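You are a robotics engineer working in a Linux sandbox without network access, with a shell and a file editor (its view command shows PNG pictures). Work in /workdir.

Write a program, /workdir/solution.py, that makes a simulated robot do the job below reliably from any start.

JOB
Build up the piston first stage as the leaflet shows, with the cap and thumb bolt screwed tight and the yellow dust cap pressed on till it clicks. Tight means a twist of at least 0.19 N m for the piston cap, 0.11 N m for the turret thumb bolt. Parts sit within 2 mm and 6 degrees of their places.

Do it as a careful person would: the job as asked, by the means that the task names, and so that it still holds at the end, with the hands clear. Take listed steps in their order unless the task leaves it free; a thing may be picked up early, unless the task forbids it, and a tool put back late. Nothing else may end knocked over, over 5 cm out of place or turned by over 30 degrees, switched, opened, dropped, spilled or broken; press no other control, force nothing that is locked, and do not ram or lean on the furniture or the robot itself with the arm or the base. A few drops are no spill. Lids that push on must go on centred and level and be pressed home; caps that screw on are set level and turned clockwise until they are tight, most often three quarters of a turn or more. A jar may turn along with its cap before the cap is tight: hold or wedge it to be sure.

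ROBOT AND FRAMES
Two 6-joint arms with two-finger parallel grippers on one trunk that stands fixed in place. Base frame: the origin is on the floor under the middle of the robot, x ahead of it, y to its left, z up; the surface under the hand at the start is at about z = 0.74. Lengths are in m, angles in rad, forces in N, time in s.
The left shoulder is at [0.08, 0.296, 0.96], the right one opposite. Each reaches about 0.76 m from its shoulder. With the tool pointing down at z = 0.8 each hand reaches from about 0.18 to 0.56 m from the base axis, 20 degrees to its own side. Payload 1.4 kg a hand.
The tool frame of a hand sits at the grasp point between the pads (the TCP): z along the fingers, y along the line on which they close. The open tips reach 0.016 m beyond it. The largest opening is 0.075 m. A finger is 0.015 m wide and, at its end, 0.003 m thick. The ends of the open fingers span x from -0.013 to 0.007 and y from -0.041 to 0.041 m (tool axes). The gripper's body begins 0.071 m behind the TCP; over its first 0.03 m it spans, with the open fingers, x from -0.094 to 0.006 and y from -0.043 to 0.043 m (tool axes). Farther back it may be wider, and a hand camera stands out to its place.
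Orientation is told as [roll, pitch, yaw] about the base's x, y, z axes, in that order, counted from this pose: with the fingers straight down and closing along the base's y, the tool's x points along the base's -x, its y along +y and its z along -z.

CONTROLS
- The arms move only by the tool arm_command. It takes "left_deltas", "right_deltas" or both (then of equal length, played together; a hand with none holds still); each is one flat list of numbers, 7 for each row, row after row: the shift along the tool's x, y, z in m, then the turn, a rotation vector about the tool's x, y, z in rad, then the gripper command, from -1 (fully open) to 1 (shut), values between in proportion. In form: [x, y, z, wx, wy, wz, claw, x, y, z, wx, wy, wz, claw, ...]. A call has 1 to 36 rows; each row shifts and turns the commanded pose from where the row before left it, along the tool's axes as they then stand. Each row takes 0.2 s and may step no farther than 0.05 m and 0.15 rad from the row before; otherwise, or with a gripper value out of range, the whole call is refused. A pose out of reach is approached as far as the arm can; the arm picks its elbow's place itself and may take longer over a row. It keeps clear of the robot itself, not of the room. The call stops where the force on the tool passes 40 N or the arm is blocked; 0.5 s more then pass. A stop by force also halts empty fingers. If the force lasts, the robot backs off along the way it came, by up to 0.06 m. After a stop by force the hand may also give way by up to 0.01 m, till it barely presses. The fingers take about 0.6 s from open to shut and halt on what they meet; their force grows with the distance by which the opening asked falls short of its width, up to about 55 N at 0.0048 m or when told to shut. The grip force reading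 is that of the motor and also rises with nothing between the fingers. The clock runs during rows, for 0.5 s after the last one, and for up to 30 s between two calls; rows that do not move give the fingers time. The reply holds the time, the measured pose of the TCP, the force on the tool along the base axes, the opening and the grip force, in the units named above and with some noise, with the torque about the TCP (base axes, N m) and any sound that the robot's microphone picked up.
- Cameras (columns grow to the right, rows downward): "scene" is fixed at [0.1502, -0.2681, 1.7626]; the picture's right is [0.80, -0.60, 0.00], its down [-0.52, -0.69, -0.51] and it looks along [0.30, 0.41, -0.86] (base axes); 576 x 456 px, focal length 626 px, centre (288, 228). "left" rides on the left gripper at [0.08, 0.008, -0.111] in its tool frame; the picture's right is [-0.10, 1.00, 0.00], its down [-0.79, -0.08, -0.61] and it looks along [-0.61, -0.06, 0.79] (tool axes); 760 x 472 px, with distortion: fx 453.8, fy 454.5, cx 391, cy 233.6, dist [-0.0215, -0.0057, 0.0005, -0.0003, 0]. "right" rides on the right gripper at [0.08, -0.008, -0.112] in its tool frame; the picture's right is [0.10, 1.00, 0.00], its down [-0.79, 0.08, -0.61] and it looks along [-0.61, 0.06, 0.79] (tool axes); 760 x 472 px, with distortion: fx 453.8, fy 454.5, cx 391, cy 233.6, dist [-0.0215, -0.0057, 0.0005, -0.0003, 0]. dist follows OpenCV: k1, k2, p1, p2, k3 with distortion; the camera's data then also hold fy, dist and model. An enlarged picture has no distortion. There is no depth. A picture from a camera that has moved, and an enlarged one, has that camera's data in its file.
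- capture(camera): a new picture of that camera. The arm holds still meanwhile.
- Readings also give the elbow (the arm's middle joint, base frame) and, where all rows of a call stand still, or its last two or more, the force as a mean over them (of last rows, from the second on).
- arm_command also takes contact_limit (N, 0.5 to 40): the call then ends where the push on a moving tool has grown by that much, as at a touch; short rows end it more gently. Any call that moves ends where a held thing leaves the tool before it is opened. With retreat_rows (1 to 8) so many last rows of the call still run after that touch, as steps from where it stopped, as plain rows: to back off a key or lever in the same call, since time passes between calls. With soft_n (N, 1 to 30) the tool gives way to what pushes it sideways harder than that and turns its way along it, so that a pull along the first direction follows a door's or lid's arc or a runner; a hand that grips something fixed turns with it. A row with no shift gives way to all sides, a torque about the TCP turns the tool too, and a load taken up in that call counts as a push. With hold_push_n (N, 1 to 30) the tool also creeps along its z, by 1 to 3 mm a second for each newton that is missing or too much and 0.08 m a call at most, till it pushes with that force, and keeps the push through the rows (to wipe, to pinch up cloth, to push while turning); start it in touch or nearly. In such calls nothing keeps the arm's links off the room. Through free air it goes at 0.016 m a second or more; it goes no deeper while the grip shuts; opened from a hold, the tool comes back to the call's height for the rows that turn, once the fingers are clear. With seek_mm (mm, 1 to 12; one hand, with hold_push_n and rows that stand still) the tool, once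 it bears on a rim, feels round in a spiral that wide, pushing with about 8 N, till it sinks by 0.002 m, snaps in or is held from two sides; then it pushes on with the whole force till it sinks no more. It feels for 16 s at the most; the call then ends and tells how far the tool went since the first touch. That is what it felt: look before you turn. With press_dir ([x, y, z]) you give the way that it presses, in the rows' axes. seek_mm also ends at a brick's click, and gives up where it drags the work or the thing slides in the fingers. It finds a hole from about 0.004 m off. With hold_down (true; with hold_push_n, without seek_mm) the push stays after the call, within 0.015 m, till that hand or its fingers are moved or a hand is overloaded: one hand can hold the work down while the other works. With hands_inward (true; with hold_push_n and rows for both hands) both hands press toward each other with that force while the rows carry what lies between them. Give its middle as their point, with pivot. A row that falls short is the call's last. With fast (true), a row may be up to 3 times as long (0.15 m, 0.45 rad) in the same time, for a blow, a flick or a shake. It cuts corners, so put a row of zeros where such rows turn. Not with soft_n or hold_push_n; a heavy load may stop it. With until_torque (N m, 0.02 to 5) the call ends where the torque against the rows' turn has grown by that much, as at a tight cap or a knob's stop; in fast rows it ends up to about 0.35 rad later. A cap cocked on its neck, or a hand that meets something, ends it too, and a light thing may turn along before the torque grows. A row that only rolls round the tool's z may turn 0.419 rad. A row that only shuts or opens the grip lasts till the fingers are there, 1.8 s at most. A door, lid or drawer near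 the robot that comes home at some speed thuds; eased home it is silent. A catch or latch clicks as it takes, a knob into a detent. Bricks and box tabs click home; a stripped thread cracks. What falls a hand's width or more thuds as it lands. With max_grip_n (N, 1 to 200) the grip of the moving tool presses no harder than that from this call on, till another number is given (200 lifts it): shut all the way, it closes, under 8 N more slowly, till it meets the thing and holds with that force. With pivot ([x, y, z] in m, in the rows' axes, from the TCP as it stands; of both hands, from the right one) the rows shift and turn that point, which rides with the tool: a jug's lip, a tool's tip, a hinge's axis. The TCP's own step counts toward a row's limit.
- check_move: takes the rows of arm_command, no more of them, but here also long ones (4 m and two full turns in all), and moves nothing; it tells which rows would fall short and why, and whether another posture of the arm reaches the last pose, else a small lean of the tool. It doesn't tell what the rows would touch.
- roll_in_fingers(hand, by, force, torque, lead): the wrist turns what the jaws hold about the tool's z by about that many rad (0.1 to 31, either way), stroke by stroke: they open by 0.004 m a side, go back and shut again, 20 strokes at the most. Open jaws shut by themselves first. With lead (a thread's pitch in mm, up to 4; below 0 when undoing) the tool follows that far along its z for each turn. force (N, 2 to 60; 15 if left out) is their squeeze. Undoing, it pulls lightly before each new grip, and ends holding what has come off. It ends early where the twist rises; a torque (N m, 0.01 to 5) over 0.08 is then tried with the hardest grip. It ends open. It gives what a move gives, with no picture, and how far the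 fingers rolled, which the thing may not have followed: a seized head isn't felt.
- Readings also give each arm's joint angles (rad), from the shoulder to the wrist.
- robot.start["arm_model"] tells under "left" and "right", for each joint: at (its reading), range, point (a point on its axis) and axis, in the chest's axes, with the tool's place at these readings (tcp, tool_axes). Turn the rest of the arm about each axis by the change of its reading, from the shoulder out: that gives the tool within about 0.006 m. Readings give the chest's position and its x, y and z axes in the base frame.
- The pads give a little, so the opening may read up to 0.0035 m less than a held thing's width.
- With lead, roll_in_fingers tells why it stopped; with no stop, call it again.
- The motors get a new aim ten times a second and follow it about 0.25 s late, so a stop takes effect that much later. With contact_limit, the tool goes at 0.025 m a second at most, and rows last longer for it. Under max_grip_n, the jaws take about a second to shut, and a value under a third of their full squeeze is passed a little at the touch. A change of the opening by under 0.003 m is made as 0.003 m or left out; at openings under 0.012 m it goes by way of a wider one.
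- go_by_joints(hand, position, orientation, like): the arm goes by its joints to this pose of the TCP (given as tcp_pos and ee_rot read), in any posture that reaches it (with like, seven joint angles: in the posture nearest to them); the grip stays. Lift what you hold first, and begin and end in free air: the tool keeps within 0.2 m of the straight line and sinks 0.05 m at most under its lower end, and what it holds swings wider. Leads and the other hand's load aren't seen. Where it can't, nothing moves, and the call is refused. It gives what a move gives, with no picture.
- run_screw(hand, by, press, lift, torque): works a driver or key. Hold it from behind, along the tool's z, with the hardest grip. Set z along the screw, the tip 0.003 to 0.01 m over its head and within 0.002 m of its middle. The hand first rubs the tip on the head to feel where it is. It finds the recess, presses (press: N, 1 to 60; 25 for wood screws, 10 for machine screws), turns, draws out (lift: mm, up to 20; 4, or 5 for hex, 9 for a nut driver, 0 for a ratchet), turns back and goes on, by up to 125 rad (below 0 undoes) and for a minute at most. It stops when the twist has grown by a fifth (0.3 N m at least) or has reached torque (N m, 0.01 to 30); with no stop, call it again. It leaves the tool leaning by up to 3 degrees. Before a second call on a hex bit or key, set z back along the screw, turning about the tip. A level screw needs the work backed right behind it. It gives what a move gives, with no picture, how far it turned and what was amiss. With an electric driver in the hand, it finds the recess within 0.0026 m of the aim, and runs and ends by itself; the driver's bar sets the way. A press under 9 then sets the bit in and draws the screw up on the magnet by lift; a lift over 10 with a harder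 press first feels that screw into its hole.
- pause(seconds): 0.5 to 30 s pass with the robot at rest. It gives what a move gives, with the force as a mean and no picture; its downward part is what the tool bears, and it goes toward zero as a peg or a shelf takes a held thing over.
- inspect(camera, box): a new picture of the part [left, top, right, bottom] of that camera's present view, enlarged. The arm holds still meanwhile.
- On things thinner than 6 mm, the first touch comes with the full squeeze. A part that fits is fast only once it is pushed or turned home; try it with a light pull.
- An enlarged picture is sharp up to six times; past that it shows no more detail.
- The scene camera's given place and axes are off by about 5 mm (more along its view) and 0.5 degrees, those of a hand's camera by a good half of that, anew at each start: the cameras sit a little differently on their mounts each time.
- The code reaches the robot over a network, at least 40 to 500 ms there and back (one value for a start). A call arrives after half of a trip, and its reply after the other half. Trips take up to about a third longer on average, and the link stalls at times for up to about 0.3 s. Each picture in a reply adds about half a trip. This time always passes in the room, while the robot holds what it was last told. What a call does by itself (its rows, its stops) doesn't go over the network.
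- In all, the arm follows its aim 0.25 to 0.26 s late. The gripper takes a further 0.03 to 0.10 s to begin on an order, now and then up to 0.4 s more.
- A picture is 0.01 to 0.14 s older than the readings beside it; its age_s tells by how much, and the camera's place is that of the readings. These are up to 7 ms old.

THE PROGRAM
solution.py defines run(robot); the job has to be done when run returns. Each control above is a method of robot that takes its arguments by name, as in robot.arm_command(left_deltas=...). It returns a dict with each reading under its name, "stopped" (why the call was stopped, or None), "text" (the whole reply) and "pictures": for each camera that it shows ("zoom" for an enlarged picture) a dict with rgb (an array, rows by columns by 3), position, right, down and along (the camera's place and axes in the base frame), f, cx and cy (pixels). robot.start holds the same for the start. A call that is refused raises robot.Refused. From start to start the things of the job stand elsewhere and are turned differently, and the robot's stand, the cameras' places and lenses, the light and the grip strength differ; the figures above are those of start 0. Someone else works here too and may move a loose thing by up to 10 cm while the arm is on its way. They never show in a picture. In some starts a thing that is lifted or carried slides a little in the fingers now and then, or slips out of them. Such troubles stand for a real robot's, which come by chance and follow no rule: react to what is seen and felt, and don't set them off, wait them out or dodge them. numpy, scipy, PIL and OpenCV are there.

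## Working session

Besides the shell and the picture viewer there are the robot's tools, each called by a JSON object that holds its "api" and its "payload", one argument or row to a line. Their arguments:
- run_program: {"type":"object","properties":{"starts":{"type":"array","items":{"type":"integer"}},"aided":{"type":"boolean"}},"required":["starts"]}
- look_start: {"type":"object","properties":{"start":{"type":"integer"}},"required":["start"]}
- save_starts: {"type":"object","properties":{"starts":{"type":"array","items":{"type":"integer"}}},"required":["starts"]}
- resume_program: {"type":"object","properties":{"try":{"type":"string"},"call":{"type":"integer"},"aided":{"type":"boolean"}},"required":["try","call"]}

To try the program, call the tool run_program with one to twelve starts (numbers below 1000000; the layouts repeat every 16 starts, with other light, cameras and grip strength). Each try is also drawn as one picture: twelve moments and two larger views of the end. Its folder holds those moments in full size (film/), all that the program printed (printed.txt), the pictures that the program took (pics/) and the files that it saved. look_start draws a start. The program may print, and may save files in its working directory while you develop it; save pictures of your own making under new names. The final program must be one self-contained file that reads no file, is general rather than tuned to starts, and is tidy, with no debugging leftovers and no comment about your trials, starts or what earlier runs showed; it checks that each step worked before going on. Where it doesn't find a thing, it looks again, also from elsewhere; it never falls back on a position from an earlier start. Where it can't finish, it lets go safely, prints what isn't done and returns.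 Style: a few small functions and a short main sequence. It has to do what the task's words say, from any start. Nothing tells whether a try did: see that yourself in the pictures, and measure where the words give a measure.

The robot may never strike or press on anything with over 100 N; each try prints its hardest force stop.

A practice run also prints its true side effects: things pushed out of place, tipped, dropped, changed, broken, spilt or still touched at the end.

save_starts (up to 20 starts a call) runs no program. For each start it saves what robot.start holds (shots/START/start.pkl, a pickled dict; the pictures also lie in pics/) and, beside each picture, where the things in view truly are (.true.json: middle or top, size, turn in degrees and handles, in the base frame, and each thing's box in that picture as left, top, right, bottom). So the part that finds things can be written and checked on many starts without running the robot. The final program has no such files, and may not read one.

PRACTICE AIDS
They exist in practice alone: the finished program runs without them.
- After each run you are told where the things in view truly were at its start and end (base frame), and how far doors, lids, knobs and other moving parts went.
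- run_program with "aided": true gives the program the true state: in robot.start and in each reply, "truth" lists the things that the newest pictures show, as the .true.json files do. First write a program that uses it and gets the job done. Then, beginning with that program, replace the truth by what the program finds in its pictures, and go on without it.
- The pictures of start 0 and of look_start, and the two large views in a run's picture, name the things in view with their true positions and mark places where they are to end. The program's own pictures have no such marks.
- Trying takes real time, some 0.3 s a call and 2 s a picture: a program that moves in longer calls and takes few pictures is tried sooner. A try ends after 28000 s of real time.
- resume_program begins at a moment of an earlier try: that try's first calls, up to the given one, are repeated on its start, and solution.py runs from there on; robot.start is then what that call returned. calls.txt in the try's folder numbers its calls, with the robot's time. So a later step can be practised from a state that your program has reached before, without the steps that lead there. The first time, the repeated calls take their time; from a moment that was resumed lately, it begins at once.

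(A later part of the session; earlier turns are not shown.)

```bash
cd /workdir; cat dev/src/e_cell.py dev/src/f_plan.py dev/src/g_find.py
```

```text
# ---------------------------------------------------------------- the work place

class Cell:
    """The robot, and what is known about the things round it."""

    def __init__(self, robot):
        self.scene, self.arms = Camera(robot, 'scene'), [Arm(robot, 'left', 1), Arm(robot, 'right', -1)]
        column = Turned((0, -200), (55, -200), (55, 120), (0, 120))
        self.trunk = [Thing(Block((-400, -450, 0), (170, 450, 874)), frame())]
        self.trunk += [Thing(column, arm.foot) for arm in self.arms]
        self.stack, self.loose = list(BODY), {}

    def set_origin(self, point):
        """Puts the site frame's origin at this point of the frame used so far."""
        back = shift(-np.array(point))
        move(self.trunk, back)
        self.scene.mount = back @ self.scene.mount
        for arm in self.arms:
            arm.base = back @ arm.base

    def other(self, arm):
        return self.arms[arm is self.arms[0]]

    def look(self, eye, point, span):
        picture = eye.picture(np.array(point), span)
        return View(picture, eye.camera(), [arm.hand() for arm in self.arms])

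    def things(self, but=None):
        return [thing for thing in (*self.stack, *FIXTURES, *self.loose.values()) if thing is not but]

    def room(self, poses, probes, but=None):
        """For each pose of a hand, how far its probes are from the nearest obstacle."""
        points = apply_each(poses, probes[:, :3])
        radii, room = np.broadcast_to(probes[:, 3], points.shape[:2]), points[..., 2] + 0.011
        for thing in (BOARD, LEAFLET, *self.trunk):
            room = np.minimum(room, thing.distance(points))
        for thing in self.things(but):
            near = norm(points - thing.pose[:3, 3], axis=-1) < thing.solid.size + radii + 0.04
            room[near] = np.minimum(room[near], thing.distance(points[near]))
        return (room - radii).min(1)

    def elbow_room(self, arm, poses, probes):
        """The same, with the other hand as one of the obstacles."""
        other = self.other(arm).hand()
        spines = apply_each(poses, Gripper.SPINE)[:, :, None] - apply(other.pose, Gripper.SPINE)
        return np.min([self.room(poses, probes), norm(spines, axis=-1).min((1, 2)) - 0.16,
                       (other.distance(apply_each(poses, probes[:, :3])) - probes[:, 3]).min(1) - 0.03], axis=0)


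def strain(arm, poses):
    """A cost that grows toward the joints' limits."""
    spare = margin(arm.joints(poses))
    return np.where(spare > 0, np.exp(-np.abs(spare) / 0.1), np.inf)


def raised(arm, q, height):
    """Joint angles with the hand at that height at least: straight above if it gets there, else by the shoulder."""
    lift = max(height - arm.pose(q)[2, 3], 0)
    above = arm.joints(shift(lift * Z) @ arm.pose(q))
    return above if margin(above) > 0 else np.clip(q + lift / norm(forward(q)[:2, 3]) * np.array([0, -1, 0, 1, 0, 0]), *LIMITS)


def travel(cell, arm, goal):
    """Takes the hand to a pose by its joints, as low as the obstacles allow."""
    start, end, routes, probes = arm.q, arm.joints(goal), [], Gripper(arm.gap).probes(arm.load)
    if margin(end) < -0.03:
        raise NoWay(f'the {arm.name} arm cannot reach there')
    for height in (-1, 0.06, 0.1, 0.14, 0.18, 0.22, 0.27, 0.33):
        corners = [start, raised(arm, start, height), raised(arm, end, height), end]
        path = np.vstack([np.linspace(a, b, 2 + int(rows_between(forward(a), forward(b), 0.03, 0.11)))[1:]
                          for a, b in zip(corners, corners[1:]) if np.abs(a - b).max() > 0.001] or [end])
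        fine = np.vstack([path, (path[1:] + path[:-1]) / 2])
        room = cell.elbow_room(arm, np.array([arm.pose(q) for q in fine]), probes)
        routes.append((np.exp(-room / 0.006).sum() + 0.01 * len(path), room.min(), path))
    _, room, path = min(routes, key=lambda route: route[0])
    if room < min(cell.elbow_room(arm, arm.pose()[None], probes)[0], 0) - 0.003:
        raise NoWay(f'no free way for the {arm.name} arm')
    arm.follow([*path[:-1], (path[-1] * 3 + path[max(len(path) - 2, 0)]) / 4, path[-1]])


def parking(arm):
    return np.array([0.45 * arm.side, -0.15, 1.75, 1.35, 0, 0])


def park(cell, arm):
    if np.abs(arm.q - parking(arm)).max() > 0.1:
        travel(cell, arm, arm.pose(parking(arm)))


def look_from(cell, arm, point, distance, heading, pitch):
    """Takes a camera to where it looks at a point, with the hand about so turned from the arm's line and so pitched."""
    bearing = np.arctan2(*(point - (arm.base @ arm.foot)[:3, 3])[1::-1])
    yaw, tilt, scale = np.mgrid[-1.6:1.61:0.2, -0.36:1.11:0.16, 0.85:1.2:0.15].reshape(3, -1)
    poses = np.tile(frame(), (len(yaw), 1, 1))
    poses[:, :3, :3] = Rotation.from_euler('yz', np.c_[-tilt, bearing + yaw]).as_matrix() @ DOWN
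    ray = np.outer(scale * distance, rot(-0.45 * Y) @ Z) + arm.mount[:3, 3]
    poses[:, :3, 3] = point - np.einsum('nij,nj->ni', poses[:, :3, :3], ray)
    costs = strain(arm, poses) + (yaw - heading) ** 2 + 2 * (tilt - pitch) ** 2 + 4 * (scale - 1) ** 2
    best = np.flatnonzero(np.isfinite(costs))
    costs = costs[best] + np.exp((0.03 - cell.elbow_room(arm, poses[best], Gripper(OPEN).probes())) / 0.01)
    for pose in poses[best[np.argsort(costs)[:30:3]]]:
        with suppress(NoWay):
            return travel(cell, arm, pose)
    raise NoWay(f'the {arm.name} camera cannot get to a view')


def calibrate(cell, arm):
    """Finds where the camera sits on the hand, and how the arm's readings differ from its true poses."""
    middle, seen = 0.05 * Z, 0
    for heading, pitch in ((0, 0.5), (-0.8, 0.2), (-0.4, 0.9), (0.5, 0.1), (0.9, 0.7), (0, 0.2), (0.4, 0.6)):
        look_from(cell, arm, middle, 0.27 if seen else 0.33, heading * arm.side, pitch)
        if not seen:
            view = cell.look(arm, arm.pose()[:3, 3], 0.07)
            fingers, view.hands = [arm.hand()], []
            motion, _ = search(Sight(view, fingers, [], freedom([0.012, 0.012, 0], 0, view.pose)))
            view.pose = inv(motion) @ view.pose
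            (motion,), (score,) = fit(10, Sight(view, fingers, [], freedom(0.004, 0.005)))
            if score < 0.35:
                continue
            arm.mount = inv(motion @ arm.pose()) @ view.pose
        view = cell.look(arm, middle, 0.16 if seen else 0.22)
        if register(view, BODY, [], *((0.02, 0.04) if seen else (0.055, 0.08))) > 0.3:
            arm.learn(view.pose, 0.08 * Z)
            seen += 1
        if seen == 5:
            break
    if seen < 3:
        raise Trouble(f'the {arm.name} camera did not find the body')
    park(cell, arm)


def set_up(robot):
    """Finds the body and calibrates both arms on it."""
    cell = Cell(robot)
    cell.set_origin((0.455, 0, 0.751))
    view = View(cell.scene.lens, cell.scene.mount, [arm.hand() for arm in cell.arms])
    cell.set_origin(search(Sight(view, [*BODY, BOARD], [], freedom([0.16, 0.16, 0])))[0][:3, 3])
    for arm in cell.arms:
        arm.jump(parking(arm))
    for arm in cell.arms:
        calibrate(cell, arm)
    return cell


# ---------------------------------------------------------------- parts and grasps

SPINS = np.array([turn(angle * Z) for angle in np.arange(0, 360, 15) * DEG])


class Part:
    """A loose part. All lengths are given in mm.

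    levels: where along the axis of its place it first meets the stack, where it enters its fit, where it is let go,
    the highest at which it then counts as in place, and where it is home.
    grips: for each, its height on the part, the radius there, how far the finger tips reach beyond it, and a cost.
    tilts: the angles at which its axis may rest; it is put down at one of the first two.
    hue: its colour, on a scale of 180, or None if it is white, black or bare steel.
    """

    def __init__(self, name, levels, grips, tilts, hue=None, squeeze=30, two_ended=False, axis=frame()):
        self.name, self.solid, self.hue, self.squeeze, self.axis = name, SHAPES[name], hue, squeeze, axis
        self.two_ended, self.tilts = two_ended, np.array(tilts) * DEG
        self.clear, self.entry, self.free, self.rest, self.home = np.array(levels) * MM
        self.middle, self.gap, self.out = self.solid.height / 2 * Z, 2 * self.solid.radius + 0.017, axis[:3, 2]
        self.flip, self.away = turn(np.pi * Y, self.middle), max(self.clear + 0.016 - self.free, 0.03) * self.out
        grasps = [(shift(height * MM * Z) @ frame(rot(-lean * Y) @ DOWN)
                   @ shift(-MM * np.array([1 + 2.5 * np.sin(lean), 0, 15.5 - depth])), 2 * radius * MM, cost)
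                  for height, radius, depth, cost in grips for lean in np.arange(-180, 180, 7.5) * DEG]
        grasps = [(grasp, width, cost) for grasp, width, cost in grasps
                  if Gripper(width + 0.002).distance(apply(inv(grasp), self.solid.rims)).min() > 0]
        self.grasps, self.widths, self.costs = map(np.array, zip(*grasps))

    def at(self, level):
        return self.axis @ shift(level * Z)

    def level(self, pose):
        return (pose - self.axis)[:3, 3] @ self.out


PARTS = SEAT, SHIM, SPRING, PISTON, CAP, WASHER, TURRET, BOLT, DUST = [
    Part('seat', (86, 86, 80, 76.5, 58), [(13, 5.9, 4, 0), (15, 5.9, 2.7, 0.7)], (0, 90), two_ended=True),
    Part('shim', (86, 86, 82, 80, 78), [(1.5, 14.55, 2.7, 0), (3, 14.55, 2.5, 1)], (0, 0, 25), hue=0, two_ended=True),
    Part('spring', (86, 86, 81.5, 83, 81), [(18, 13.5, 7, 0)], (0, 90), two_ended=True),
    Part('piston', (109, 86, 75, 76, 74), [(40, 16.45, 5, 0), (20, 5.9, 5, 0.3)], (0, 73, 180), hue=20),
    Part('cap', (119, 119, 76, 75, 68.3), [(45, 21.4, 10, 0), (33, 21.4, 10, 0)], (0, 90), squeeze=45),
    Part('washer', (150.3, 150.3, 132, 127.3, 125.3), [(1.5, 16.85, 2.7, 0), (3, 16.85, 2.5, 1)], (0, 0, 25), hue=110,
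         two_ended=True),
    Part('turret', (150.3, 150.3, 129.5, 130.3, 128.3), [(13, 18.9, 6, 0)], (0, 90, 25)),
    Part('bolt', (150.3, 150.3, 144, 146.5, 137.7), [(19.5, 12.55, 4, 0)], (0, 90, 51, 180)),
    Part('dust', (52.7, 52.7, 42, 45.5, 38.8), [(13, 14.2, 5, 0)], (0, 90, 25, 180), hue=24, squeeze=20, axis=INLET),
]


def holds(cell, arm, part, grasps, pose, away=0.04 * Z):
    """For each spin about the axis of the part at a pose, and each of these grasps: the hand's pose and a cost."""
    poses = pose @ SPINS[:, None] @ grasps
    costs = strain(arm, poses) + strain(arm, shift(away) @ poses) + 0.6 * (1 + poses[..., 2, 2])
    probes = Gripper(part.gap).probes()
    costs[(poses[..., 2, :3] @ probes[:, :3].T + poses[..., 2, 3:] - probes[:, 3]).min(-1) < -0.012] = np.inf
    for offset in (0 * Z, away):
        left = np.isfinite(costs)
        room = cell.room(shift(offset) @ poses[left], probes, but=cell.loose.get(part))
        costs[left] += np.where(room > -0.004, np.exp(-room / 0.003) + 3 * (room < -0.0005), np.inf)
    return poses, costs


def best_hold(cell, arm, part, grasp, pose, away=0.04 * Z):
    """The hand's pose, seen from the part, with the spin that suits this pose of the part best."""
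    poses, costs = holds(cell, arm, part, grasp, pose, away)
    if np.isinf(costs.min()):
        raise NoWay(f'the {arm.name} hand has no room with the {part.name}')
    return inv(pose) @ poses[costs.argmin(), 0]


def resting(part, tilt, heading, middle):
    """The pose of the part, so tilted toward a heading, lowered onto what lies under its middle."""
    pose = frame(rot(heading * Z) @ rot(tilt * Y), (*middle[:2], 0)) @ shift(-part.middle)
    rims = Thing(part.solid, pose).rims()
    ground = np.full(len(rims), -0.011)
    for thing in (BOARD, PLATE, *FIXTURES):
        under = thing.distance(rims * [1, 1, 0] + (thing.solid.height - MM) * Z) < 0
        ground[under] = np.maximum(ground[under], thing.solid.height)
    return shift((ground - rims[:, 2]).max() * Z) @ pose


def rests(cell, part):
    """The ways in which the part can be put down on the most open spots of the board."""
    grid = np.mgrid[-0.125:0.07:0.01, -0.24:0.241:0.01, 0.002:0.003].reshape(3, -1).T
    room = np.min([np.minimum(thing.distance(grid), thing.distance(grid + 0.04 * Z))
                   for thing in cell.things(but=cell.loose.get(part))] + [inland(grid) + 0.01], axis=0)
    spots = []
    while room.max() > part.solid.size / 2 + 0.004 and len(spots) < 5:
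        spots.append(grid[room.argmax()])
        room[norm(grid - spots[-1], axis=1) < 0.1] = 0
    return [(tilt, heading, spot) for spot in spots for tilt in set(part.tilts[:2])
            for heading in np.arange(0, 360 if tilt else 1, 45) * DEG]


def inland(points):
    """How far within the board's edge points are."""
    return np.minimum(points - BOARD.solid.low, BOARD.solid.high - points)[..., :2].min(-1)


@dataclass
class Transfer:
    """One arm takes the part by a grasp and brings it to a pose on the board, or to its place if that is None."""
    cost: float
    arm: Arm
    grasp: int
    source: np.ndarray
    target: np.ndarray


def plan(cell, part, shunned, direct):
    """The first transfer of the cheapest way to the part's place, with up to two rests on the board.

    shunned holds an extra cost for each arm and grasp.
    """
    def table(pose, *away):
        return np.array([holds(cell, arm, part, part.grasps, pose, *away)[1].min(0) + part.costs for arm in cell.arms])

    def best(costs, target):
        end, arm, grasp = np.unravel_index(costs.argmin(), costs.shape)
        return Transfer(costs.min(), cell.arms[arm], grasp, ends[end], target)

    pose = cell.loose[part].pose
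    ends = [pose, pose @ part.flip][:1 + part.two_ended]
    start = np.array([table(end) + 0.1 * (end[2, 2] < -0.5) for end in ends]) + shunned
    goal = table(part.at(part.free), part.away)
    options = [best(start + goal + (0 if direct else np.inf), None)]
    if options[0].cost > 1.5:
        stops = rests(cell, part)
        tables = np.array([table(resting(part, *stop)) for stop in stops]) + 0.6
        last = (tables + goal).min((1, 2))
        onward = np.minimum(last, ((tables[:, None] + tables).min((2, 3)) + last).min(1))
        for (tilt, heading, spot), costs, rest in zip(stops, tables, onward):
            options.append(best(start + costs + rest, resting(part, tilt, heading, spot)))
            if tilt and pose[2, 2] < -0.5:
                early = resting(part, tilt + 22 * DEG, heading, spot)
                options.append(best(start + table(early) + rest + 1.5, early))
    choice = min(options, key=lambda option: option.cost)
    if np.isinf(choice.cost):
        del cell.loose[part]
        raise Trouble(f'no way to take hold of the {part.name}')
    return choice


# ---------------------------------------------------------------- finding the loose parts

def guesses(part, view, point):
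    """The poses in which the part may rest with its middle on the line of sight to a point."""
    ray, poses = point - view.pose[:3, 3], {}
    for tilt in set(part.tilts):
        step = min(0.01 / part.solid.height, 0.35) / max(np.sin(tilt), 0.01)
        for heading in np.arange(0, np.pi if part.two_ended and tilt > 1 else 2 * np.pi, step):
            for height in (-0.005, 0.015, 0.035):
                pose = resting(part, tilt, heading, point + ray * (height - point[2]) / ray[2])
                middle = apply(pose, part.middle)
                pose = shift(point + ray * (middle - point)[2] / ray[2] - middle) @ pose
                poses[tilt, heading, round(middle[2] / 0.006)] = pose
    return list(poses.values())


def refine(view, part, pose, others):
    """Fits the pose of a loose part to a view. Gives how well it then matches, and the pose."""
    tilt = 0.003 if abs(pose[2, 2]) > 0.995 else 0.02
    slack, trials = freedom([0.004, 0.004, 0.0012], [tilt, tilt, 0.2]), []
    away = unit((pose - view.pose)[:3, 3] * [1, 1, 0])
    for offset in np.array([0 * X, away, -away, pose[:3, 2], -pose[:3, 2]])[:3 if abs(pose[2, 2]) > 0.7 else 5]:
        trial = Thing(part.solid, shift(0.0035 * offset) @ pose)
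        for width in (7, 3):
            (motion,), (score,) = fit(width, Sight(view, [trial], others, slack))
            move([trial], motion)
        sunk = -min(thing.distance(trial.rims()).min() for thing in (BOARD, *others))
        trials.append((score - view.clutter(trial) - 30 * max(sunk - 0.003, 0), trial.pose))
    return max(trials, key=lambda trial: trial[0])


def recognise(view, part, poses, others, reach):
    """The best fit of the part to a view, from any of these poses and up to that far beside them."""
    sights = (Sight(view, [Thing(part.solid, pose)], others, freedom([reach, reach, 0])) for pose in poses)
    motions, scores = zip(*map(search, sights))
    fits = {k: refine(view, part, motions[k] @ poses[k], others) for k in np.argsort(scores)[-4:]}
    return fits[max(fits, key=lambda k: fits[k][0] + 2 * scores[k])]


def disc(radius):
    return cv2.getStructuringElement(cv2.MORPH_ELLIPSE, (2 * radius + 1,) * 2)


class Overview:
    """A wide view, laid flat on the board in cells of 2 mm, and the cells in which something stands."""

    PLACES = np.stack(np.meshgrid(np.arange(-230, 150, 2), np.arange(-380, 480, 2), 0, indexing='ij'), -1)[:, :, 0] * MM

    def __init__(self, view):
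        self.view, self.where = view, view.pixels(self.PLACES).astype(np.float32)
        flat = self.flat(cv2.GaussianBlur(view.rgb, (0, 0), 0.9))
        self.hue, saturation, _ = np.moveaxis(cv2.cvtColor(flat, cv2.COLOR_RGB2HSV).astype(int), -1, 0)
        self.vivid = saturation > 120
        fingers = [apply(hand.pose, side) for hand in view.hands for probes in [hand.solid.probes()[:-9, :3]]
                   for side in np.array_split(probes, 2)]
        self.shown = (cv2.erode(self.flat(np.ones(view.size[::-1], np.uint8)), disc(2)) > 0) & ~self.covered(fingers, 3)
        edges = 0
        for axis, run in enumerate(((1, 35), (35, 1))):
            slope = norm(np.gradient(16 * np.sqrt(flat + 8.0), axis=axis), axis=2) * self.shown
            lines = cv2.morphologyEx(cv2.dilate(slope, disc(1)), cv2.MORPH_OPEN, np.ones(run, np.uint8))
            edges = np.hypot(edges, np.maximum(slope - 1.5 * lines, 0))
        self.edges = edges > 5

    def flat(self, picture):
        return cv2.remap(picture, self.where, None, cv2.INTER_LINEAR)

    def covered(self, hulls, spare):
        """The cells behind the hulls of these sets of points, and so many round them."""
        mask = np.max([self.view.silhouette(points) for points in hulls], axis=0)
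        return cv2.dilate(self.flat(mask), disc(spare)) > 0

    def blobs(self, things):
        """For each cell, how deep (m) it lies within something that is none of these things."""
        known = self.covered([thing.rims() for thing in things], 3)
        known |= self.covered([thing.rims() for thing in FIXTURES], 2) & ~self.vivid
        mask = cv2.morphologyEx(np.uint8((self.edges | self.vivid) & self.shown & ~known), cv2.MORPH_CLOSE, disc(3))
        return cv2.distanceTransform(np.uint8(binary_fill_holes(mask)), cv2.DIST_L2, 3) * 0.002

    def may_be(self, part, point):
        """Whether the colours round a point suit the part."""
        near = norm(self.PLACES - point, axis=-1) < 0.014
        if part.hue is None:
            return self.vivid[near].mean() < 0.3
        return (self.vivid & (np.abs((self.hue - part.hue + 90) % 180 - 90) < 8))[near].mean() > 0.1


def look_over(cell, arm, missing, middle):
    """Looks closer at each unknown thing in the hand's view, and notes those that are missing parts."""
    overview, tried = Overview(cell.look(arm, middle, 1)), 0
    while missing:
        depth = overview.blobs([*cell.stack, *cell.loose.values()]) * (tried == 0)
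        if depth.max() < 0.005:
            break
        point = Overview.PLACES[np.unravel_index(depth.argmax(), depth.shape)]
        tried = tried + (norm(Overview.PLACES - point, axis=-1) < depth.max() + 0.012)
        parts = [part for part in missing if overview.may_be(part, point) and depth.max() > 0.25 * part.solid.radius]
        if parts:
            view = cell.look(arm, point, 0.06 + 2.5 * depth.max())
            fits = {part: recognise(view, part, guesses(part, view, point), cell.things(), 0.02) for part in parts}
            part = max(fits, key=lambda part: fits[part][0])
            if fits[part][0] > 0.2:
                cell.loose[part] = Thing(part.solid, fits[part][1])
                missing.remove(part)


def survey(cell, parts):
    """Looks over the board and the table round it, from one station after another, till these parts are found."""
    missing = list(parts)
    for x, y, heading in ((-0.06, 0.2, 0), (-0.06, -0.17, 0), (0.04, -0.11, -0.7), (0.04, 0.11, -0.7), (-0.13, 0.06, -0.5),
                          (-0.06, 0.33, 0.3), (-0.06, -0.3, 0.3), (-0.13, -0.06, -0.5), (0.07, 0.03, -1), (0.07, -0.03, -1)):
        arm, middle = cell.arms[y < 0], np.array([x, y, 0])
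        if missing:
            with suppress(NoWay):
                park(cell, cell.other(arm))
                look_from(cell, arm, middle, 0.33, heading * arm.side, 0.15)
                look_over(cell, arm, missing, middle)
```

```bash
cd /workdir; cat dev/src/h_work.py dev/src/i_fasten.py dev/src/j_main.py
```

```text
# ---------------------------------------------------------------- taking and placing

def onto(pose, target):
    """The least motion that lays a pose's origin and axis on the target's."""
    return shift((target - pose)[:3, 3]) @ turn(swing(pose[:3, 2], target[:3, 2]), pose[:3, 3])


def recheck(cell, arm, part, reach):
    """Looks whether a loose part lies about as it is thought to, and corrects its pose."""
    thing = cell.loose[part]
    middle, axis = apply(thing.pose, part.middle), thing.pose[:3, 2]
    view = cell.look(arm, middle, max(1.3 * part.solid.size + 2.5 * reach, 0.06))
    poses = [thing.pose] + (guesses(part, view, middle) if reach > 0.01 else [])
    score, pose = recognise(view, part, poses, cell.things(but=thing), reach)
    if score < 0.1:
        del cell.loose[part]
        raise Trouble(f'the {part.name} is not where it was')
    if part.two_ended and pose[:3, 2] @ axis < 0:
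        pose = pose @ part.flip
    move([thing], onto(thing.pose, pose))
    if pose[:3, 2] @ axis < np.cos(15 * DEG):
        raise Trouble(f'the {part.name} lies at another angle')


def pick(cell, part, transfer):
    arm, thing = transfer.arm, cell.loose[part]
    thing.pose = transfer.source
    hold = best_hold(cell, arm, part, part.grasps[transfer.grasp], thing.pose)
    closing = (thing.pose @ hold)[:3, 1]
    up = unit(Z - closing * closing[2])
    park(cell, cell.other(arm))
    arm.grip(part.gap)
    travel(cell, arm, shift(0.04 * up) @ thing.pose @ hold)
    recheck(cell, arm, part, 0.016)
    arm.settle(shift(0.014 * up) @ thing.pose @ hold, -up, 0.002)
    recheck(cell, arm, part, 0.005)
    if norm(np.cross((thing.pose @ hold - arm.pose())[:3, 3], up)) > 0.0015:
        arm.settle(shift(0.014 * up) @ thing.pose @ hold, -up, 0.001)
    arm.creep((thing.pose @ hold - arm.pose())[:3, 3] @ up * up, 0.002)
    arm.grip(0, part.squeeze)
    if not -0.004 < arm.gap - part.widths[transfer.grasp] < 0.003:
        let_go(arm, part, up)
        raise Trouble(f'the fingers missed the {part.name}')
    arm.load = Thing(part.solid, inv(hold))
    del cell.loose[part]
    arm.slide(shift(0.04 * Z) @ arm.pose())


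def check_held(arm, part):
    if arm.gap < part.widths.min() - 0.005:
        raise Trouble(f'the {part.name} has slipped out')


def let_go(arm, part, way):
    """Opens the fingers and draws them back clear of the part."""
    arm.grip(part.gap)
    arm.load = None
    with suppress(NoWay):
        arm.slide(shift(0.03 * way) @ arm.pose())


def set_down(cell, arm, part, target):
    goal = target @ best_hold(cell, arm, part, inv(arm.load.pose), target)
    travel(cell, arm, shift(0.03 * Z) @ goal)
    arm.settle(shift(0.01 * Z) @ goal, -Z, 0.003)
    check_held(arm, part)
    arm.creep((goal[2, 3] - arm.pose()[2, 3] - 0.002) * Z)
    cell.loose[part] = Thing(part.solid, shift((goal - arm.pose())[2, 3] * Z) @ arm.pose() @ arm.load.pose)
    let_go(arm, part, Z)


def put_away(cell, arm, part):
    """Frees a hand after a mishap: what it still holds goes back on the board."""
    if arm.gap < 0.005:
        return let_go(arm, part, Z)
    off = inv(part.axis) @ arm.pose() @ arm.load.pose
    if norm(off[:2, 3]) < 0.03:
        with suppress(NoWay):
            arm.slide(shift(max(part.clear + 0.015 - off[2, 3], 0) * part.out) @ arm.pose())
    targets = [resting(part, *stop) for stop in rests(cell, part)]
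    costs = [holds(cell, arm, part, inv(arm.load.pose), target)[1].min() for target in targets]
    set_down(cell, arm, part, targets[np.argmin(costs)])


def side_view(cell, arm, point, hiding):
    """A view of the stack round a point, with its camera's pose corrected by the stack."""
    for attempt in range(3):
        if attempt > 1:
            look_from(cell, arm, point, 0.3, -np.copysign(0.8, arm.q[5]), 0.3)
        view = cell.look(arm, point, 0.14)
        if register(view, cell.stack, hiding, 0.006 * (1 + attempt), 0.012) > 0.3:
            return view
    raise Trouble(f'the {arm.name} camera does not see the body')


def fit_held(own, side, held, stack, tool, width):
    """Fits a held thing and both cameras to both views. Gives a score, the thing's pose in the hand's old place,
    and the motion of the hand."""
    of_load, of_hand, of_side = (np.kron(axis[:, None], rows) for axis, rows in zip((X, Y, Z), (
        freedom([0.001, 0.0003, 0.001], [0.005, 0.02, 0.005], tool), freedom(0.002, 0.005), freedom(0.001, 0.003))))
    motions, scores = fit(width, Sight(own, [held], stack, of_load), Sight(own, stack, [held], -of_hand),
                          Sight(side, [held], stack, of_load + of_hand - of_side), Sight(side, stack, [held], -of_side))
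    return (scores[0] + scores[2]) / 2, motions[0] @ held.pose, inv(motions[1])


def watch(cell, arm, part, first=False):
    """The true pose of the part in this arm's hand, where it may have slid or swung, from both hands' views."""
    check_held(arm, part)
    held = Thing(part.solid, arm.pose() @ arm.load.pose)
    point = apply(held.pose, -0.015 * Z)
    side, own = side_view(cell, cell.other(arm), point, [held]), cell.look(arm, point, 0.14)
    side.hands, hand = own.hands, own.hands[cell.arms.index(arm)]
    if first:
        motion, _ = search(Sight(own, cell.stack, [held], freedom([0.005, 0.005, 0], 0, own.pose)))
        move([hand, own, held], inv(motion))
        move([hand, own, held], inv(fit(8, Sight(own, cell.stack, [held], freedom(0.002, 0.005)))[0][0]))
    best = fit_held(own, side, held, cell.stack, hand.pose, 4)
    for angle in (0, 0.12, -0.12, 0.25, -0.25):
        if best[0] > 0.42 and (angle or not first):
            break
        trial = Thing(part.solid, hand.pose @ turn(angle * Y, 0.012 * Z) @ arm.load.pose)
        slides = freedom([0.007, 0.0015, 0.007], 0, hand.pose)
        move([trial], search(*(Sight(view, [trial], cell.stack, slides) for view in (own, side)))[0])
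        other = fit_held(own, side, trial, cell.stack, hand.pose, 6)
        best = other if other[0] > best[0] + 0.02 + 0.2 * abs(angle) else best
    score, pose, motion = best
    if score < 0.25:
        raise Trouble(f'the {part.name} is not seen in the fingers')
    arm.load.pose = inv(hand.pose) @ pose
    arm.learn(motion @ own.pose, pose[:3, 3])
    return motion @ pose


def line_up(cell, arm, part, pose):
    """Brings the held part onto the axis of its place, just before its fit. Gives its pose there."""
    goal = part.at(part.entry + 0.003)
    for slack in (1, 1, 1.2, 1.5, 2):
        arm.settle(onto(pose, goal) @ arm.pose(), -part.out, 0.0006)
        pose = watch(cell, arm, part)
        off = inv(goal) @ pose
        if norm(off[:2, 3]) < 0.0008 * slack and abs(off[2, 3]) < 0.0025 and norm(off[:2, 2]) < 0.025 * slack:
            break
    return pose


def push_in(cell, arm, part, pose):
    """Moves the held part into its fit, first a little way. Gives its pose where it ends."""
    for level in sorted({max(part.entry - 0.006, part.free - 0.001), part.free - 0.001}, reverse=True):
        arm.creep((level - part.level(pose)) * part.out)
        pose = watch(cell, arm, part)
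        if part.level(pose) > level + 0.004:
            break
    return pose


def insert(cell, arm, part):
    """Brings the held part into its place, as far as the level at which it is let go."""
    hold = best_hold(cell, arm, part, inv(arm.load.pose), part.at(part.free), part.away)
    travel(cell, arm, part.at(part.clear + 0.014) @ hold)
    look_from(cell, cell.other(arm), part.at(part.clear)[:3, 3], 0.3, 0, 0.3)
    pose = watch(cell, arm, part, first=True)
    for _ in range(5):
        pose = push_in(cell, arm, part, line_up(cell, arm, part, pose))
        if part.level(pose) < min(part.free + 0.003, part.entry - 0.0015):
            return let_go(arm, part, part.out)
        arm.slide(shift((part.entry + 0.006 - part.level(pose)) * part.out) @ arm.pose(), 0.004)
        pose = watch(cell, arm, part)
    raise Trouble(f'the {part.name} does not go in')


def seen_at_place(cell, arm, part):
    """The level at which this arm's camera sees the part on the axis of its place, and how well it matches."""
    view = side_view(cell, arm, part.at(part.free)[:3, 3], [Thing(part.solid, part.at(part.home))])
    thing, reach = Thing(part.solid, part.at((part.home + part.entry) / 2)), (part.entry - part.home) / 2 + 0.002
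    move([thing], search(Sight(view, [thing], cell.stack, freedom([0, 0, reach], 0, part.axis)))[0])
    (motion,), (score,) = fit(4, Sight(view, [thing], cell.stack, freedom([0.0003, 0.0003, 0.002], 0.01, part.axis)))
    return part.level(motion @ thing.pose), score


def is_in_place(cell, part):
    """Whether the part is down in its place; then it joins the stack. Seen stuck higher up, it is noted as loose."""
    for arm in cell.arms:
        with suppress(Trouble):
            level, score = seen_at_place(cell, arm, part)
            if level < part.rest and score > 0.3:
                break
            if score > 0.4:
                cell.loose[part] = Thing(part.solid, part.at(level))
    else:
        if part is not SEAT or part in cell.loose:  # the bore hides the seat from most views
            return False
    cell.loose.pop(part, None)
    cell.stack.append(Thing(part.solid, part.at(level if part in (CAP, BOLT, DUST) else part.home)))
    return True


# ---------------------------------------------------------------- screwing and pressing

def sight(cell, arm, point):
    """Corrects an arm's errors by its own view of the stack."""
    view = cell.look(arm, point, 0.15)
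    if register(view, cell.stack, [], 0.008, 0.015) > 0.3:
        arm.learn(view.pose, point)


def best_stroke(cell, arm, part):
    """The cost, the first hold and the angle of the best clockwise stroke on the part at its place."""
    pose = part.at(part.home + 0.002)
    poses, costs = holds(cell, arm, part, part.grasps, pose)
    options = []
    for count in range(3, 13):
        total = costs[(np.arange(24)[:, None] - np.arange(count)) % 24].max(1) + 6 / count
        best = np.unravel_index(total.argmin(), total.shape)
        options.append((total.min(), inv(part.at(part.home)) @ poses[best], (count - 1) * 15 * DEG))
    return min(options, key=lambda option: option[0])


def arc(arm, start, angles):
    """The joint angles that turn a hand clockwise about the body's axis, bearing down a little."""
    return arm.joints(np.array([shift(-min(angle / 0.3, 1) * MM * Z) @ turn(-angle * Z) @ start for angle in angles]))


def stroke(arm, part, start, angles, squeeze, torque):
    """Takes hold of the part, turns it through these angles, lets go and turns back. Gives why it ended early."""
    reason = ''
    arm.grip(0, squeeze)
    try:
        arm.follow(arc(arm, start, angles), until_torque=torque)
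    except Stopped as stop:
        reason = str(stop)
    arm.grip(part.gap - 0.005)
    turned = -rotvec(arm.pose() @ inv(start))[2]
    arm.follow([*arc(arm, start, np.linspace(turned, 0, 2 + int(abs(turned) / 0.125))[1:]), arm.joints(start)])
    return turned, reason


def screw(cell, part, tight, squeeze):
    """Turns the part down, stroke by stroke, till a slow stroke twice meets more than that torque."""
    thing = cell.stack[-1]
    _, hold, angle, arm = min(((*best_stroke(cell, arm, part), arm) for arm in cell.arms), key=lambda option: option[0])
    park(cell, cell.other(arm))
    arm.grip(part.gap - 0.005)
    travel(cell, arm, shift(0.035 * Z) @ thing.pose @ hold)
    sight(cell, arm, thing.pose[:3, 3])
    arm.slide(thing.pose @ hold)
    sight(cell, arm, thing.pose[:3, 3])
    arm.settle(thing.pose @ hold, -Z, 0.0015)
    level, slow, firm = part.level(thing.pose), False, 0
    for _ in range(60):
        if slow:
            turned, reason = stroke(arm, part, thing.pose @ hold, np.arange(0, min(angle, 0.6), 0.02), squeeze + 17, tight + 0.14)
            firm = firm + 1 if 'torque' in reason else 0
        else:
            turned, reason = stroke(arm, part, thing.pose @ hold, np.linspace(0, angle, 2 + int(angle / 0.125)), squeeze, tight + 0.07)
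        level -= turned / (2 * np.pi) * MM
        thing.pose = part.at(max(level, part.home))
        slow = bool(reason) or (not slow and level < part.home - MM)
        if firm == 2:
            break
    let_go(arm, part, Z)
    cell.stack.pop()
    if not is_in_place(cell, part) or firm < 2 or part.level(cell.stack[-1].pose) > part.home + 0.0015:
        raise Trouble(f'the {part.name} is not screwed home')
    cell.stack[-1].pose = part.at(part.home)


def pinch_pose(cell, gap):
    """The arm and the pose in which its fingers span the dust cap's end and the back of the inlet's wheel."""
    poses = np.array([INLET @ turn(angle * Z) @ frame(np.c_[-side * Y, side * Z, -X], (0.025, side * 0.0015, 0.023 + gap / 2))
                      for angle in np.arange(-90, 91, 5) * DEG for side in (1, -1)])
    crowding = np.exp(-cell.room(poses, Gripper(gap).probes()) / 0.001)
    costs = np.array([strain(arm, poses) + strain(arm, poses @ shift(-0.04 * Z)) + crowding for arm in cell.arms])
    arm, best = np.unravel_index(costs.argmin(), costs.shape)
    return cell.arms[arm], poses[best]


def press(cell, part):
    """Squeezes the dust cap onto the inlet with one hand, till it clicks."""
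    gap, point = 0.045, part.at(0.02)[:3, 3]
    arm, goal = pinch_pose(cell, gap)
    way = goal[:3, 2]
    park(cell, cell.other(arm))
    arm.grip(gap)
    travel(cell, arm, shift(-0.04 * way) @ goal)
    sight(cell, arm, point)
    for _ in range(4):
        arm.settle(shift(-0.011 * way) @ goal, way, 0.0006)
        sight(cell, arm, point)
        if abs((goal - arm.pose())[:3, 3] @ part.out) < 0.0007:
            break
    arm.creep((goal - arm.pose())[:3, 3] @ way * way, 0.002)
    clicked = 'snap' in arm.grip(0, 200)['text'] or 0.03 < arm.gap < 0.0337
    arm.grip(gap)
    arm.slide(shift(-0.04 * way) @ arm.pose())
    if not clicked:
        raise Trouble(f'the {part.name} cap has not clicked')


# ---------------------------------------------------------------- the job

def carry(cell, part, shunned, direct=True):
    """Makes one transfer of a part, after finding it if need be. Gives whether it is in its place then."""
    for arm in cell.arms:
        if arm.load:
            put_away(cell, arm, part)
    if part not in cell.loose:
        survey(cell, [part])
    if part not in cell.loose:
        return is_in_place(cell, part)
    transfer = plan(cell, part, shunned, direct)
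    shunned[cell.arms.index(transfer.arm), max(transfer.grasp - 1, 0):transfer.grasp + 2] += 0.2
    pick(cell, part, transfer)
    if transfer.target is not None:
        set_down(cell, transfer.arm, part, transfer.target)
        return False
    insert(cell, transfer.arm, part)
    return is_in_place(cell, part)


def persist(step, tries, aim):
    """Repeats a step till it gives True."""
    for _ in range(tries):
        try:
            if step():
                return
        except Trouble as trouble:
            print(f'trying again: {trouble}')
    raise Trouble(f'could not {aim}')


def secure(cell, part):
    """Takes a round part that lies near the board's edge to an open spot, before it can roll off."""
    def is_safe():
        thing = cell.loose.get(part)
        return thing and (abs(thing.pose[2, 2]) > 0.9 or inland(apply(thing.pose, part.middle)) > 0.033)

    shunned = np.zeros((2, len(part.grasps)))
    persist(lambda: is_safe() or carry(cell, part, shunned, direct=False), 8, f'secure the {part.name}')


def mount(cell, part):
    shunned = np.zeros((2, len(part.grasps)))
    persist(lambda: carry(cell, part, shunned), 12, f'put the {part.name} in its place')
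    if part is CAP:
        screw(cell, part, tight=0.19, squeeze=26)
    elif part is BOLT:
        screw(cell, part, tight=0.11, squeeze=18)
    elif part is DUST:
        persist(lambda: press(cell, part) or True, 3, 'press the dust cap home')


def run(robot):
    left, cell = list(PARTS), None
    try:
        cell = set_up(robot)
        survey(cell, PARTS)
        secure(cell, CAP)
        while left:
            mount(cell, left[0])
            left.pop(0)
    except Trouble as trouble:
        print(f'{trouble}; not done: {", ".join(part.name for part in left)}')
    for arm in cell.arms if cell else ():
        with suppress(Trouble):
            if arm.load:
                put_away(cell, arm, left[0])
            park(cell, arm)
```

```bash
cd /workdir; cat dev/build.sh dev/harness.py dev/e8.py dev/lib.py dev/lg.py dev/ed.py
```

```text
#!/bin/bash
# build.sh [experiment.py]: sources + harness (+ experiment); build.sh final: sources only
cd /workdir
if [ "$1" = final ]; then cat dev/src/[a-y]_*.py > solution.py; else cat dev/src/[a-y]_*.py dev/harness.py $1 > solution.py; fi
python3 -m py_compile solution.py && wc -l solution.py; rm -rf __pycache__


# ================================================================ dev harness
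import pickle, time, traceback, os
cv2.setNumThreads(1)
np.set_printoptions(precision=2, suppress=True, linewidth=200)
LOG = dict(calls=[], views=[], notes=[])
class Spy:
    def __init__(self, robot):
        self.robot, self.start, self.Refused, self.n, self.last = robot, robot.start, robot.Refused, 0, robot.start
        self.t = 0; self.truth = {t['name']: t for t in robot.start.get('truth', [])}
        LOG['truth0'] = dict(self.truth); LOG['lens'] = {k: {a: b for a, b in p.items() if a != 'rgb'} for k, p in robot.start['pictures'].items()}
    def __getattr__(self, name):
        def call(**kw):
            t = time.time(); r = getattr(self.robot, name)(**kw); self.n += 1; self.last = r; self.t = r.get('time_s', self.t)
            for x in r.get('truth', []) or []: self.truth[x['name']] = x
            LOG['calls'].append(dict(n=self.n, name=name, kw=kw, real=time.time() - t, reply={k: v for k, v in r.items() if k != 'pictures'}))
            return r
        return call
SPY = None
def note(*a):
    s = '[%d %.0fs] ' % (SPY.n, SPY.t) + ' '.join(('%.2f' % x if isinstance(x, float) else str(x)) for x in a)
    LOG['notes'].append(s); open('log.txt', 'a').write(s + '\n')
_look = Cell.look
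def _spy_look(self, eye, point, span):
    v = _look(self, eye, point, span)
    v.rec = dict(n=SPY.n, eye=eye.name, pose0=v.pose.copy(), hands=[(h.solid.gap, h.pose) for h in v.hands], q=getattr(eye, 'q', None), aim=getattr(eye, 'aim', None),
                 point=np.array(point), span=span, pic={k: x for k, x in SPY.last['pictures']['zoom'].items() if k != 'rgb'}, fits=[], mount=eye.mount, base=self.arms[0].base)
    LOG['views'].append(v.rec); return v
Cell.look = _spy_look
def _name(solid):
    for k, s in SHAPES.items():
        if s is solid: return k
    if solid is PLATE.solid: return 'plate'
    return ('hand', solid.gap) if isinstance(solid, Gripper) else '?'
_fit = fit
def fit(width, *sights, **k):
    ms, scs = _fit(width, *sights, **k)
    for s, m, sc in zip(sights, ms, scs):
        if hasattr(s.view, 'rec'):
            s.view.rec['fits'].append(dict(cam=s.view.pose.copy(), things=[(_name(t.solid), m @ t.pose) for t in s.things], others=[(_name(t.solid), t.pose) for t in s.others], score=sc))
    return ms, scs
_real_run = globals().get('run')
def run(robot):
    global SPY
    SPY = Spy(robot); t = time.time()
    try:
        (globals().get('experiment') or _real_run)(SPY)
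    except Exception:
        note(traceback.format_exc()); print('EXC', traceback.format_exc()[-100:])
    finally:
        note('real', time.time() - t, 'cpu', time.process_time())
        pickle.dump(LOG, open('log.pkl', 'wb'))

NAMES = {'valve seat': 'seat', 'spring shim': 'shim', 'main spring': 'spring', 'piston': 'piston', 'swivel washer': 'washer', 'port turret': 'turret', 'piston cap': 'cap', 'turret thumb bolt': 'bolt', 'inlet dust cap': 'dust', 'first stage body': 'body'}
PART = {p.name: p for p in PARTS}
def true_B():
    B = np.array(SPY.truth['first stage job board']['centre']) + [.025, 0, 0]; B[2] = .751; return B
def true_pose(name):
    t = [v for k, v in SPY.truth.items() if NAMES.get(k) == name][0]
    return frame(rot(t['yaw'] * DEG * Z) @ rot(t.get('tilt', 0) * DEG * Y), np.array(t['centre']) - true_B()) @ shift(-PART[name].middle)
def tell(name):
    for k, t in SPY.truth.items():
        if NAMES.get(k) == name: note('TRUE', name, (np.array(t['centre']) - true_B()) * 1000, 'tilt', t.get('tilt'), 'yaw', t['yaw'], 'z', np.array(t.get('foot_top_z', 0)) * 1000 - 751)
def checkpoint(cell, tag):
    st = dict(n=SPY.n, truth=SPY.truth, trunk=[t.pose for t in cell.trunk], stack=[(_name(t.solid), t.pose) for t in cell.stack], loose={p.name: t.pose for p, t in cell.loose.items()},
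              lens={e.name: e.lens for e in (cell.scene, *cell.arms)}, scene=cell.scene.mount,
              arms=[{k: (v if k != 'load' or v is None else (_name(v.solid), v.pose)) for k, v in a.__dict__.items() if k not in ('robot', 'lens')} for a in cell.arms])
    pickle.dump(st, open(f'ck_{tag}.pkl', 'wb')); note('CHECKPOINT', tag)
def restore(robot, path):
    st = pickle.load(open(path, 'rb')); robot.truth.update(st['truth']); robot.n = st['n']
    robot.start = dict(robot.start); robot.start['pictures'] = st['lens']
    rd = Arm.read; Arm.read = lambda s, r: setattr(s, 'q', MIDDLE); cell = Cell(robot); Arm.read = rd
    for t, p in zip(cell.trunk, st['trunk']): t.pose = p
    cell.stack = list(BODY) + [Thing(SHAPES[n], p) for n, p in st['stack'][3:]]; cell.loose = {PART[n]: Thing(SHAPES[n], p) for n, p in st['loose'].items()}
    cell.scene.mount = st['scene']
    for a, d in zip(cell.arms, st['arms']):
        a.__dict__.update(d)
        if a.load: a.load = Thing(SHAPES[a.load[0]], a.load[1])
    return cell
def traced(name, fmt):
    f = globals()[name]
    def g(*a, **k):
        r = f(*a, **k); note(name, *fmt(r, *a)); return r
    globals()[name] = g
def _off(part, pose):
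    o = inv(part.axis) @ pose; return 'xyz', o[:3, 3] * 1000, 'tilt', o[:2, 2] / DEG
def _lean(g): return np.arctan2(-g[0, 2], -g[2, 2]) / DEG
def _true(part):
    try: p = true_pose(part.name); return apply(p, part.middle) * 1000
    except Exception: return np.zeros(3)
_fit_held = fit_held; HELD = []
def fit_held(*a):
    r = _fit_held(*a); HELD.append(r[0]); return r
def _w(r, cell, arm, part, *a):
    sc = np.array(HELD); HELD.clear()
    return (*_off(part, r), 'load', arm.load.pose[:3, 3] * 1000, '%.0f' % _lean(inv(arm.load.pose)), 'sc', sc, 'err', np.round(apply(r, part.middle) * 1000 - _true(part), 1) if SPY.truth else '')
traced('watch', _w)
_recognise = recognise
def recognise(view, part, poses, others, reach):
    r = _recognise(view, part, poses, others, reach)
    if hasattr(view, 'rec'): view.rec['fits'] = [f for f in view.rec['fits'] if f.get('final') or f['things'][0][0] not in PART] + [dict(cam=view.pose.copy(), things=[(part.name, r[1])], others=[(_name(t.solid), t.pose) for t in others], score=r[0], final=True)]
    view.rec['loose'] = [(_name(t.solid), t.pose) for t in others]
    m = apply(r[1], part.middle) * 1000
    note('  recognise', part.name, r[0], np.round(m), r[1][:3, 2], 'err', np.round(m - _true(part), 1) if SPY.truth else '')
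    return r
traced('plan', lambda r, cell, part, *a: (part.name, r.arm.name, 'lean %.0f' % _lean(part.grasps[r.grasp]), 'w %.0f' % (1000 * part.widths[r.grasp]), 'cost', r.cost, None if r.target is None else (r.target[:3, 3] * 1000, r.target[:3, 2])))
traced('pick', lambda r, cell, part, tr: ('gap', tr.arm.gap * 1000, 'of', part.widths[tr.grasp] * 1000))
traced('seen_at_place', lambda r, cell, arm, part: (part.name, arm.name, r[0] * 1000, 'sc', r[1], 'true', _true(part) - 1000 * part.solid.height / 2 * part.out))
def _yaw(name):
    return [t.get('yaw') for n, t in SPY.truth.items() if NAMES.get(n) == name]
traced('stroke', lambda r, arm, part, start, angles, sq, tq: (part.name, sq, tq, '%.0f of %.0f' % (r[0] / DEG, angles[-1] / DEG), r[1][11:60], [(c['reply'][arm.name + '_wrist_torque'][2], c['reply'][arm.name + '_grip_width'], c['reply'][arm.name + '_finger_force']) for c in LOG['calls'][-4:-2]]))
traced('sight', lambda r, cell, arm, p: (LOG['views'][-1]['fits'][-1]['score'], (LOG['views'][-1]['fits'][-1]['cam'] - LOG['views'][-1]['pose0'])[:3, 3] * 1000, 'yaws', _yaw('body'), _yaw('cap'), _yaw('bolt')))
traced('survey', lambda r, cell, parts: ('missing', [p.name for p in parts if p not in cell.loose]))
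traced('set_down', lambda r, cell, arm, part, t: (part.name,))
traced('put_away', lambda r, cell, arm, part: (part.name,))
traced('press', lambda r, cell, part: ([(c['reply'].get('left_grip_width'), c['reply'].get('right_grip_width')) for c in LOG['calls'][-3:-2]],))
_look_over = look_over
def look_over(cell, arm, missing, middle):
    note('station', arm.name, middle, [p.name for p in missing]); n = len(LOG['views']); known = [(_name(t.solid), t.pose) for t in cell.loose.values()]
    _look_over(cell, arm, missing, middle); LOG['views'][n].update(station=True, known=known, stack=[(_name(t.solid), t.pose) for t in cell.stack])
_mount = mount
def mount(cell, part):
    _mount(cell, part); checkpoint(cell, part.name)
_print = print
def print(*a): note('PRINT', *a); _print(*a)
_settle, _creep, _order = Arm.settle, Arm.creep, Arm.order
def _s(self, goal, way, within):
    n = SPY.n; _settle(self, goal, way, within); note('  settle', SPY.n - n, (self.pose() - goal)[:3, 3] * 1000)
def _c(self, motion, *a):
    p = self.pose(); r = _creep(self, motion, *a); note('  creep', motion * 1000, 'went', (self.pose() - p)[:3, 3] * 1000); return r
def _o(self, control, **k):
    r = _order(self, control, **k); x = [l for l in r['text'].split('\n') if not l.startswith(('left', 'right', 'chest', 'time_s', 'truth', 'stops so'))]
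    if x: note('  !', *x)
    return r
Arm.settle, Arm.creep, Arm.order = _s, _c, _o
START = int(os.getcwd().split('start')[-1])
_survey = survey
def record(cell):
    for x, y, heading in ((-0.06, 0.2, 0), (0.04, 0.11, -0.7), (-0.06, 0.33, 0.3), (-0.06, -0.17, 0), (0.04, -0.11, -0.7), (-0.13, -0.06, -0.5)):
        arm, middle = cell.arms[y < 0], np.array([x, y, 0])
        with suppress(NoWay):
            park(cell, cell.other(arm)); look_from(cell, arm, middle, 0.33, heading * arm.side, 0.15)
            ov = Overview(cell.look(arm, middle, 1)); LOG['views'][-1].update(station=True); tried = 0
            for k in range(12):
                depth = ov.blobs(cell.stack) * (tried == 0)
                if depth.max() < 0.004: break
                point = Overview.PLACES[np.unravel_index(depth.argmax(), depth.shape)]
                tried = tried + (norm(Overview.PLACES - point, axis=-1) < depth.max() + 0.012)
                cell.look(arm, point, 0.06 + 2.5 * depth.max()); LOG['views'][-1].update(blob=depth.max())
            note('station', x, y, k)
def survey(cell, parts):
    if len(parts) > 1:
        record(cell); LOG['survey_truth'] = dict(SPY.truth); LOG['B'] = true_B(); note('origin err', (inv(cell.arms[0].base)[:3, 3] - true_B()) * 1000)
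        for p in PARTS: cell.loose[p] = Thing(p.solid, true_pose(p.name))
        checkpoint(cell, 'setup')
    else:
        for a in cell.arms: park(cell, a)
        for a in cell.arms:
            with suppress(NoWay):
                look_from(cell, a, np.array([-0.06, 0.17 * a.side, 0]), 0.33, 0, 0.15); cell.look(a, (-0.06, 0.17 * a.side, 0), 1); park(cell, a)
        cell.look(cell.scene, (0, 0, 0), 1); p = parts[0]; pose = true_pose(p.name); note('TRUTH SURVEY', p.name, pose[:3, 3] * 1000, pose[:3, 2])
        if pose[2, 3] < -0.05: raise RuntimeError('on the floor')
        if norm((inv(p.axis) @ pose)[:2, 3]) > 0.006: cell.loose[p] = Thing(p.solid, pose)
_carry = carry
def carry(*a, **k):
    if SPY.t > 1150: raise RuntimeError('too long')
    return _carry(*a, **k)
_screw = screw
def screw(cell, part, **k):
    _screw(cell, part, **k)
    if part is BOLT and START % 3 == 0:
        _, hold, angle, arm = min(((*best_stroke(cell, arm, part), arm) for arm in cell.arms), key=lambda option: option[0]); pose = cell.stack[-1].pose
        travel(cell, arm, shift(0.035 * Z) @ pose @ hold); arm.slide(pose @ hold); arm.settle(pose @ hold, -Z, 0.0015)
        for tq in (0.33, 0.42, 0.52):
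            stroke(arm, part, pose @ hold, np.arange(0, 0.4, 0.02), 200, tq); sight(cell, arm, pose[:3, 3])
        let_go(arm, part, Z)
# dev helper: loads the source pieces into this namespace
import os;os.environ["OMP_NUM_THREADS"]=os.environ["OPENBLAS_NUM_THREADS"]="1"
import glob,pickle,sys,os,time,json
for _f in sorted(glob.glob('/workdir/dev/src/[a-y]_*.py')): exec(compile(open(_f).read(),_f,'exec'))
np.set_printoptions(precision=2,suppress=True,linewidth=200)
exec(open('/workdir/dev/draw.py').read())
NAMES = {'valve seat': 'seat', 'spring shim': 'shim', 'main spring': 'spring', 'piston': 'piston', 'swivel washer': 'washer', 'port turret': 'turret', 'piston cap': 'cap', 'turret thumb bolt': 'bolt', 'inlet dust cap': 'dust', 'first stage body': 'body'}
cv2.setNumThreads(1)
import sys;sys.path.insert(0,'/workdir/dev')
from lib import *
def load(run):
    d=glob.glob(f'/workdir/runs/{run}*')[0];L=pickle.load(open(d+'/log.pkl','rb'));L['dir']=d
    for r,f in zip(L['views'],sorted(glob.glob(d+'/pics/*_zoom.png'),key=lambda f:int(f.split('/')[-1].split('_')[0]))[-len(L['views']):]): r['file']=f
    return L
def solid(n):
    if isinstance(n,tuple): return Gripper(n[1])
    return PLATE.solid if n=='plate' else SHAPES.get(n)
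def things(lst): return [Thing(solid(n),p) for n,p in lst if solid(n) is not None]
def view(L,r,pose=None):
    pic=dict(r['pic']);pic['rgb']=cv2.imread(r['file'])[...,::-1].copy()
    return View(pic,r['pose0'] if pose is None else pose,[Thing(Gripper(g),p) for g,p in r['hands']])
def shown(L,r,scale=1):
    """picture with the last fit of each group drawn"""
    v=view(L,r);im=(255*(v.rgb/255.)**.75).astype(np.uint8);last={}
    for f in r['fits']: last[str(f['things'][0][0])]=f
    txt='%d %s'%(r['n'],r['eye'])
    for k,f in last.items():
        v.pose=f['cam'];g=things(f['things']);hs=v.hands
        if 'hand' in k: v.hands=[]
        if not g: continue
        rows=v.outline(g,things(f['others']));v.hands=hs;txt+=' %s:%.2f'%(k[:7],f['score'])
        if len(rows)<2: continue
        uv,n=v.normals(rows[:,:3],rows[:,3:6]);_,ok=v.nearest_edges(uv,n,1.2)
        for (a,b),o in zip(uv,ok): cv2.circle(im,(int(a*16),int(b*16)),18,(0,255,0) if o>.25 else (255,0,255),-1,cv2.LINE_AA,4)
    return label(upright(v,im),txt)
def show(L,ns=None,cols=3,size=(608,378)):
    sheet([shown(L,r) for r in L['views'] if ns is None or r['n'] in ns],cols,size=size)
if __name__=='__main__':
    L=load(sys.argv[1]);a,b=int(sys.argv[2]),int(sys.argv[3]);cols=int(sys.argv[4]) if len(sys.argv)>4 else 3
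    show(L,range(a,b+1),cols,(1824//cols,1134//cols))
def sub(f,a,b):
    f=f if '/' in f else '/workdir/dev/src/'+f
    s=open(f).read();assert s.count(a)==1,(f,a,s.count(a));open(f,'w').write(s.replace(a,b))
def between(f,a,b,new):
    f=f if '/' in f else '/workdir/dev/src/'+f
    s=open(f).read();i=s.index(a);j=s.index(b,i) if b else len(s);open(f,'w').write(s[:i]+new+s[j:])
```

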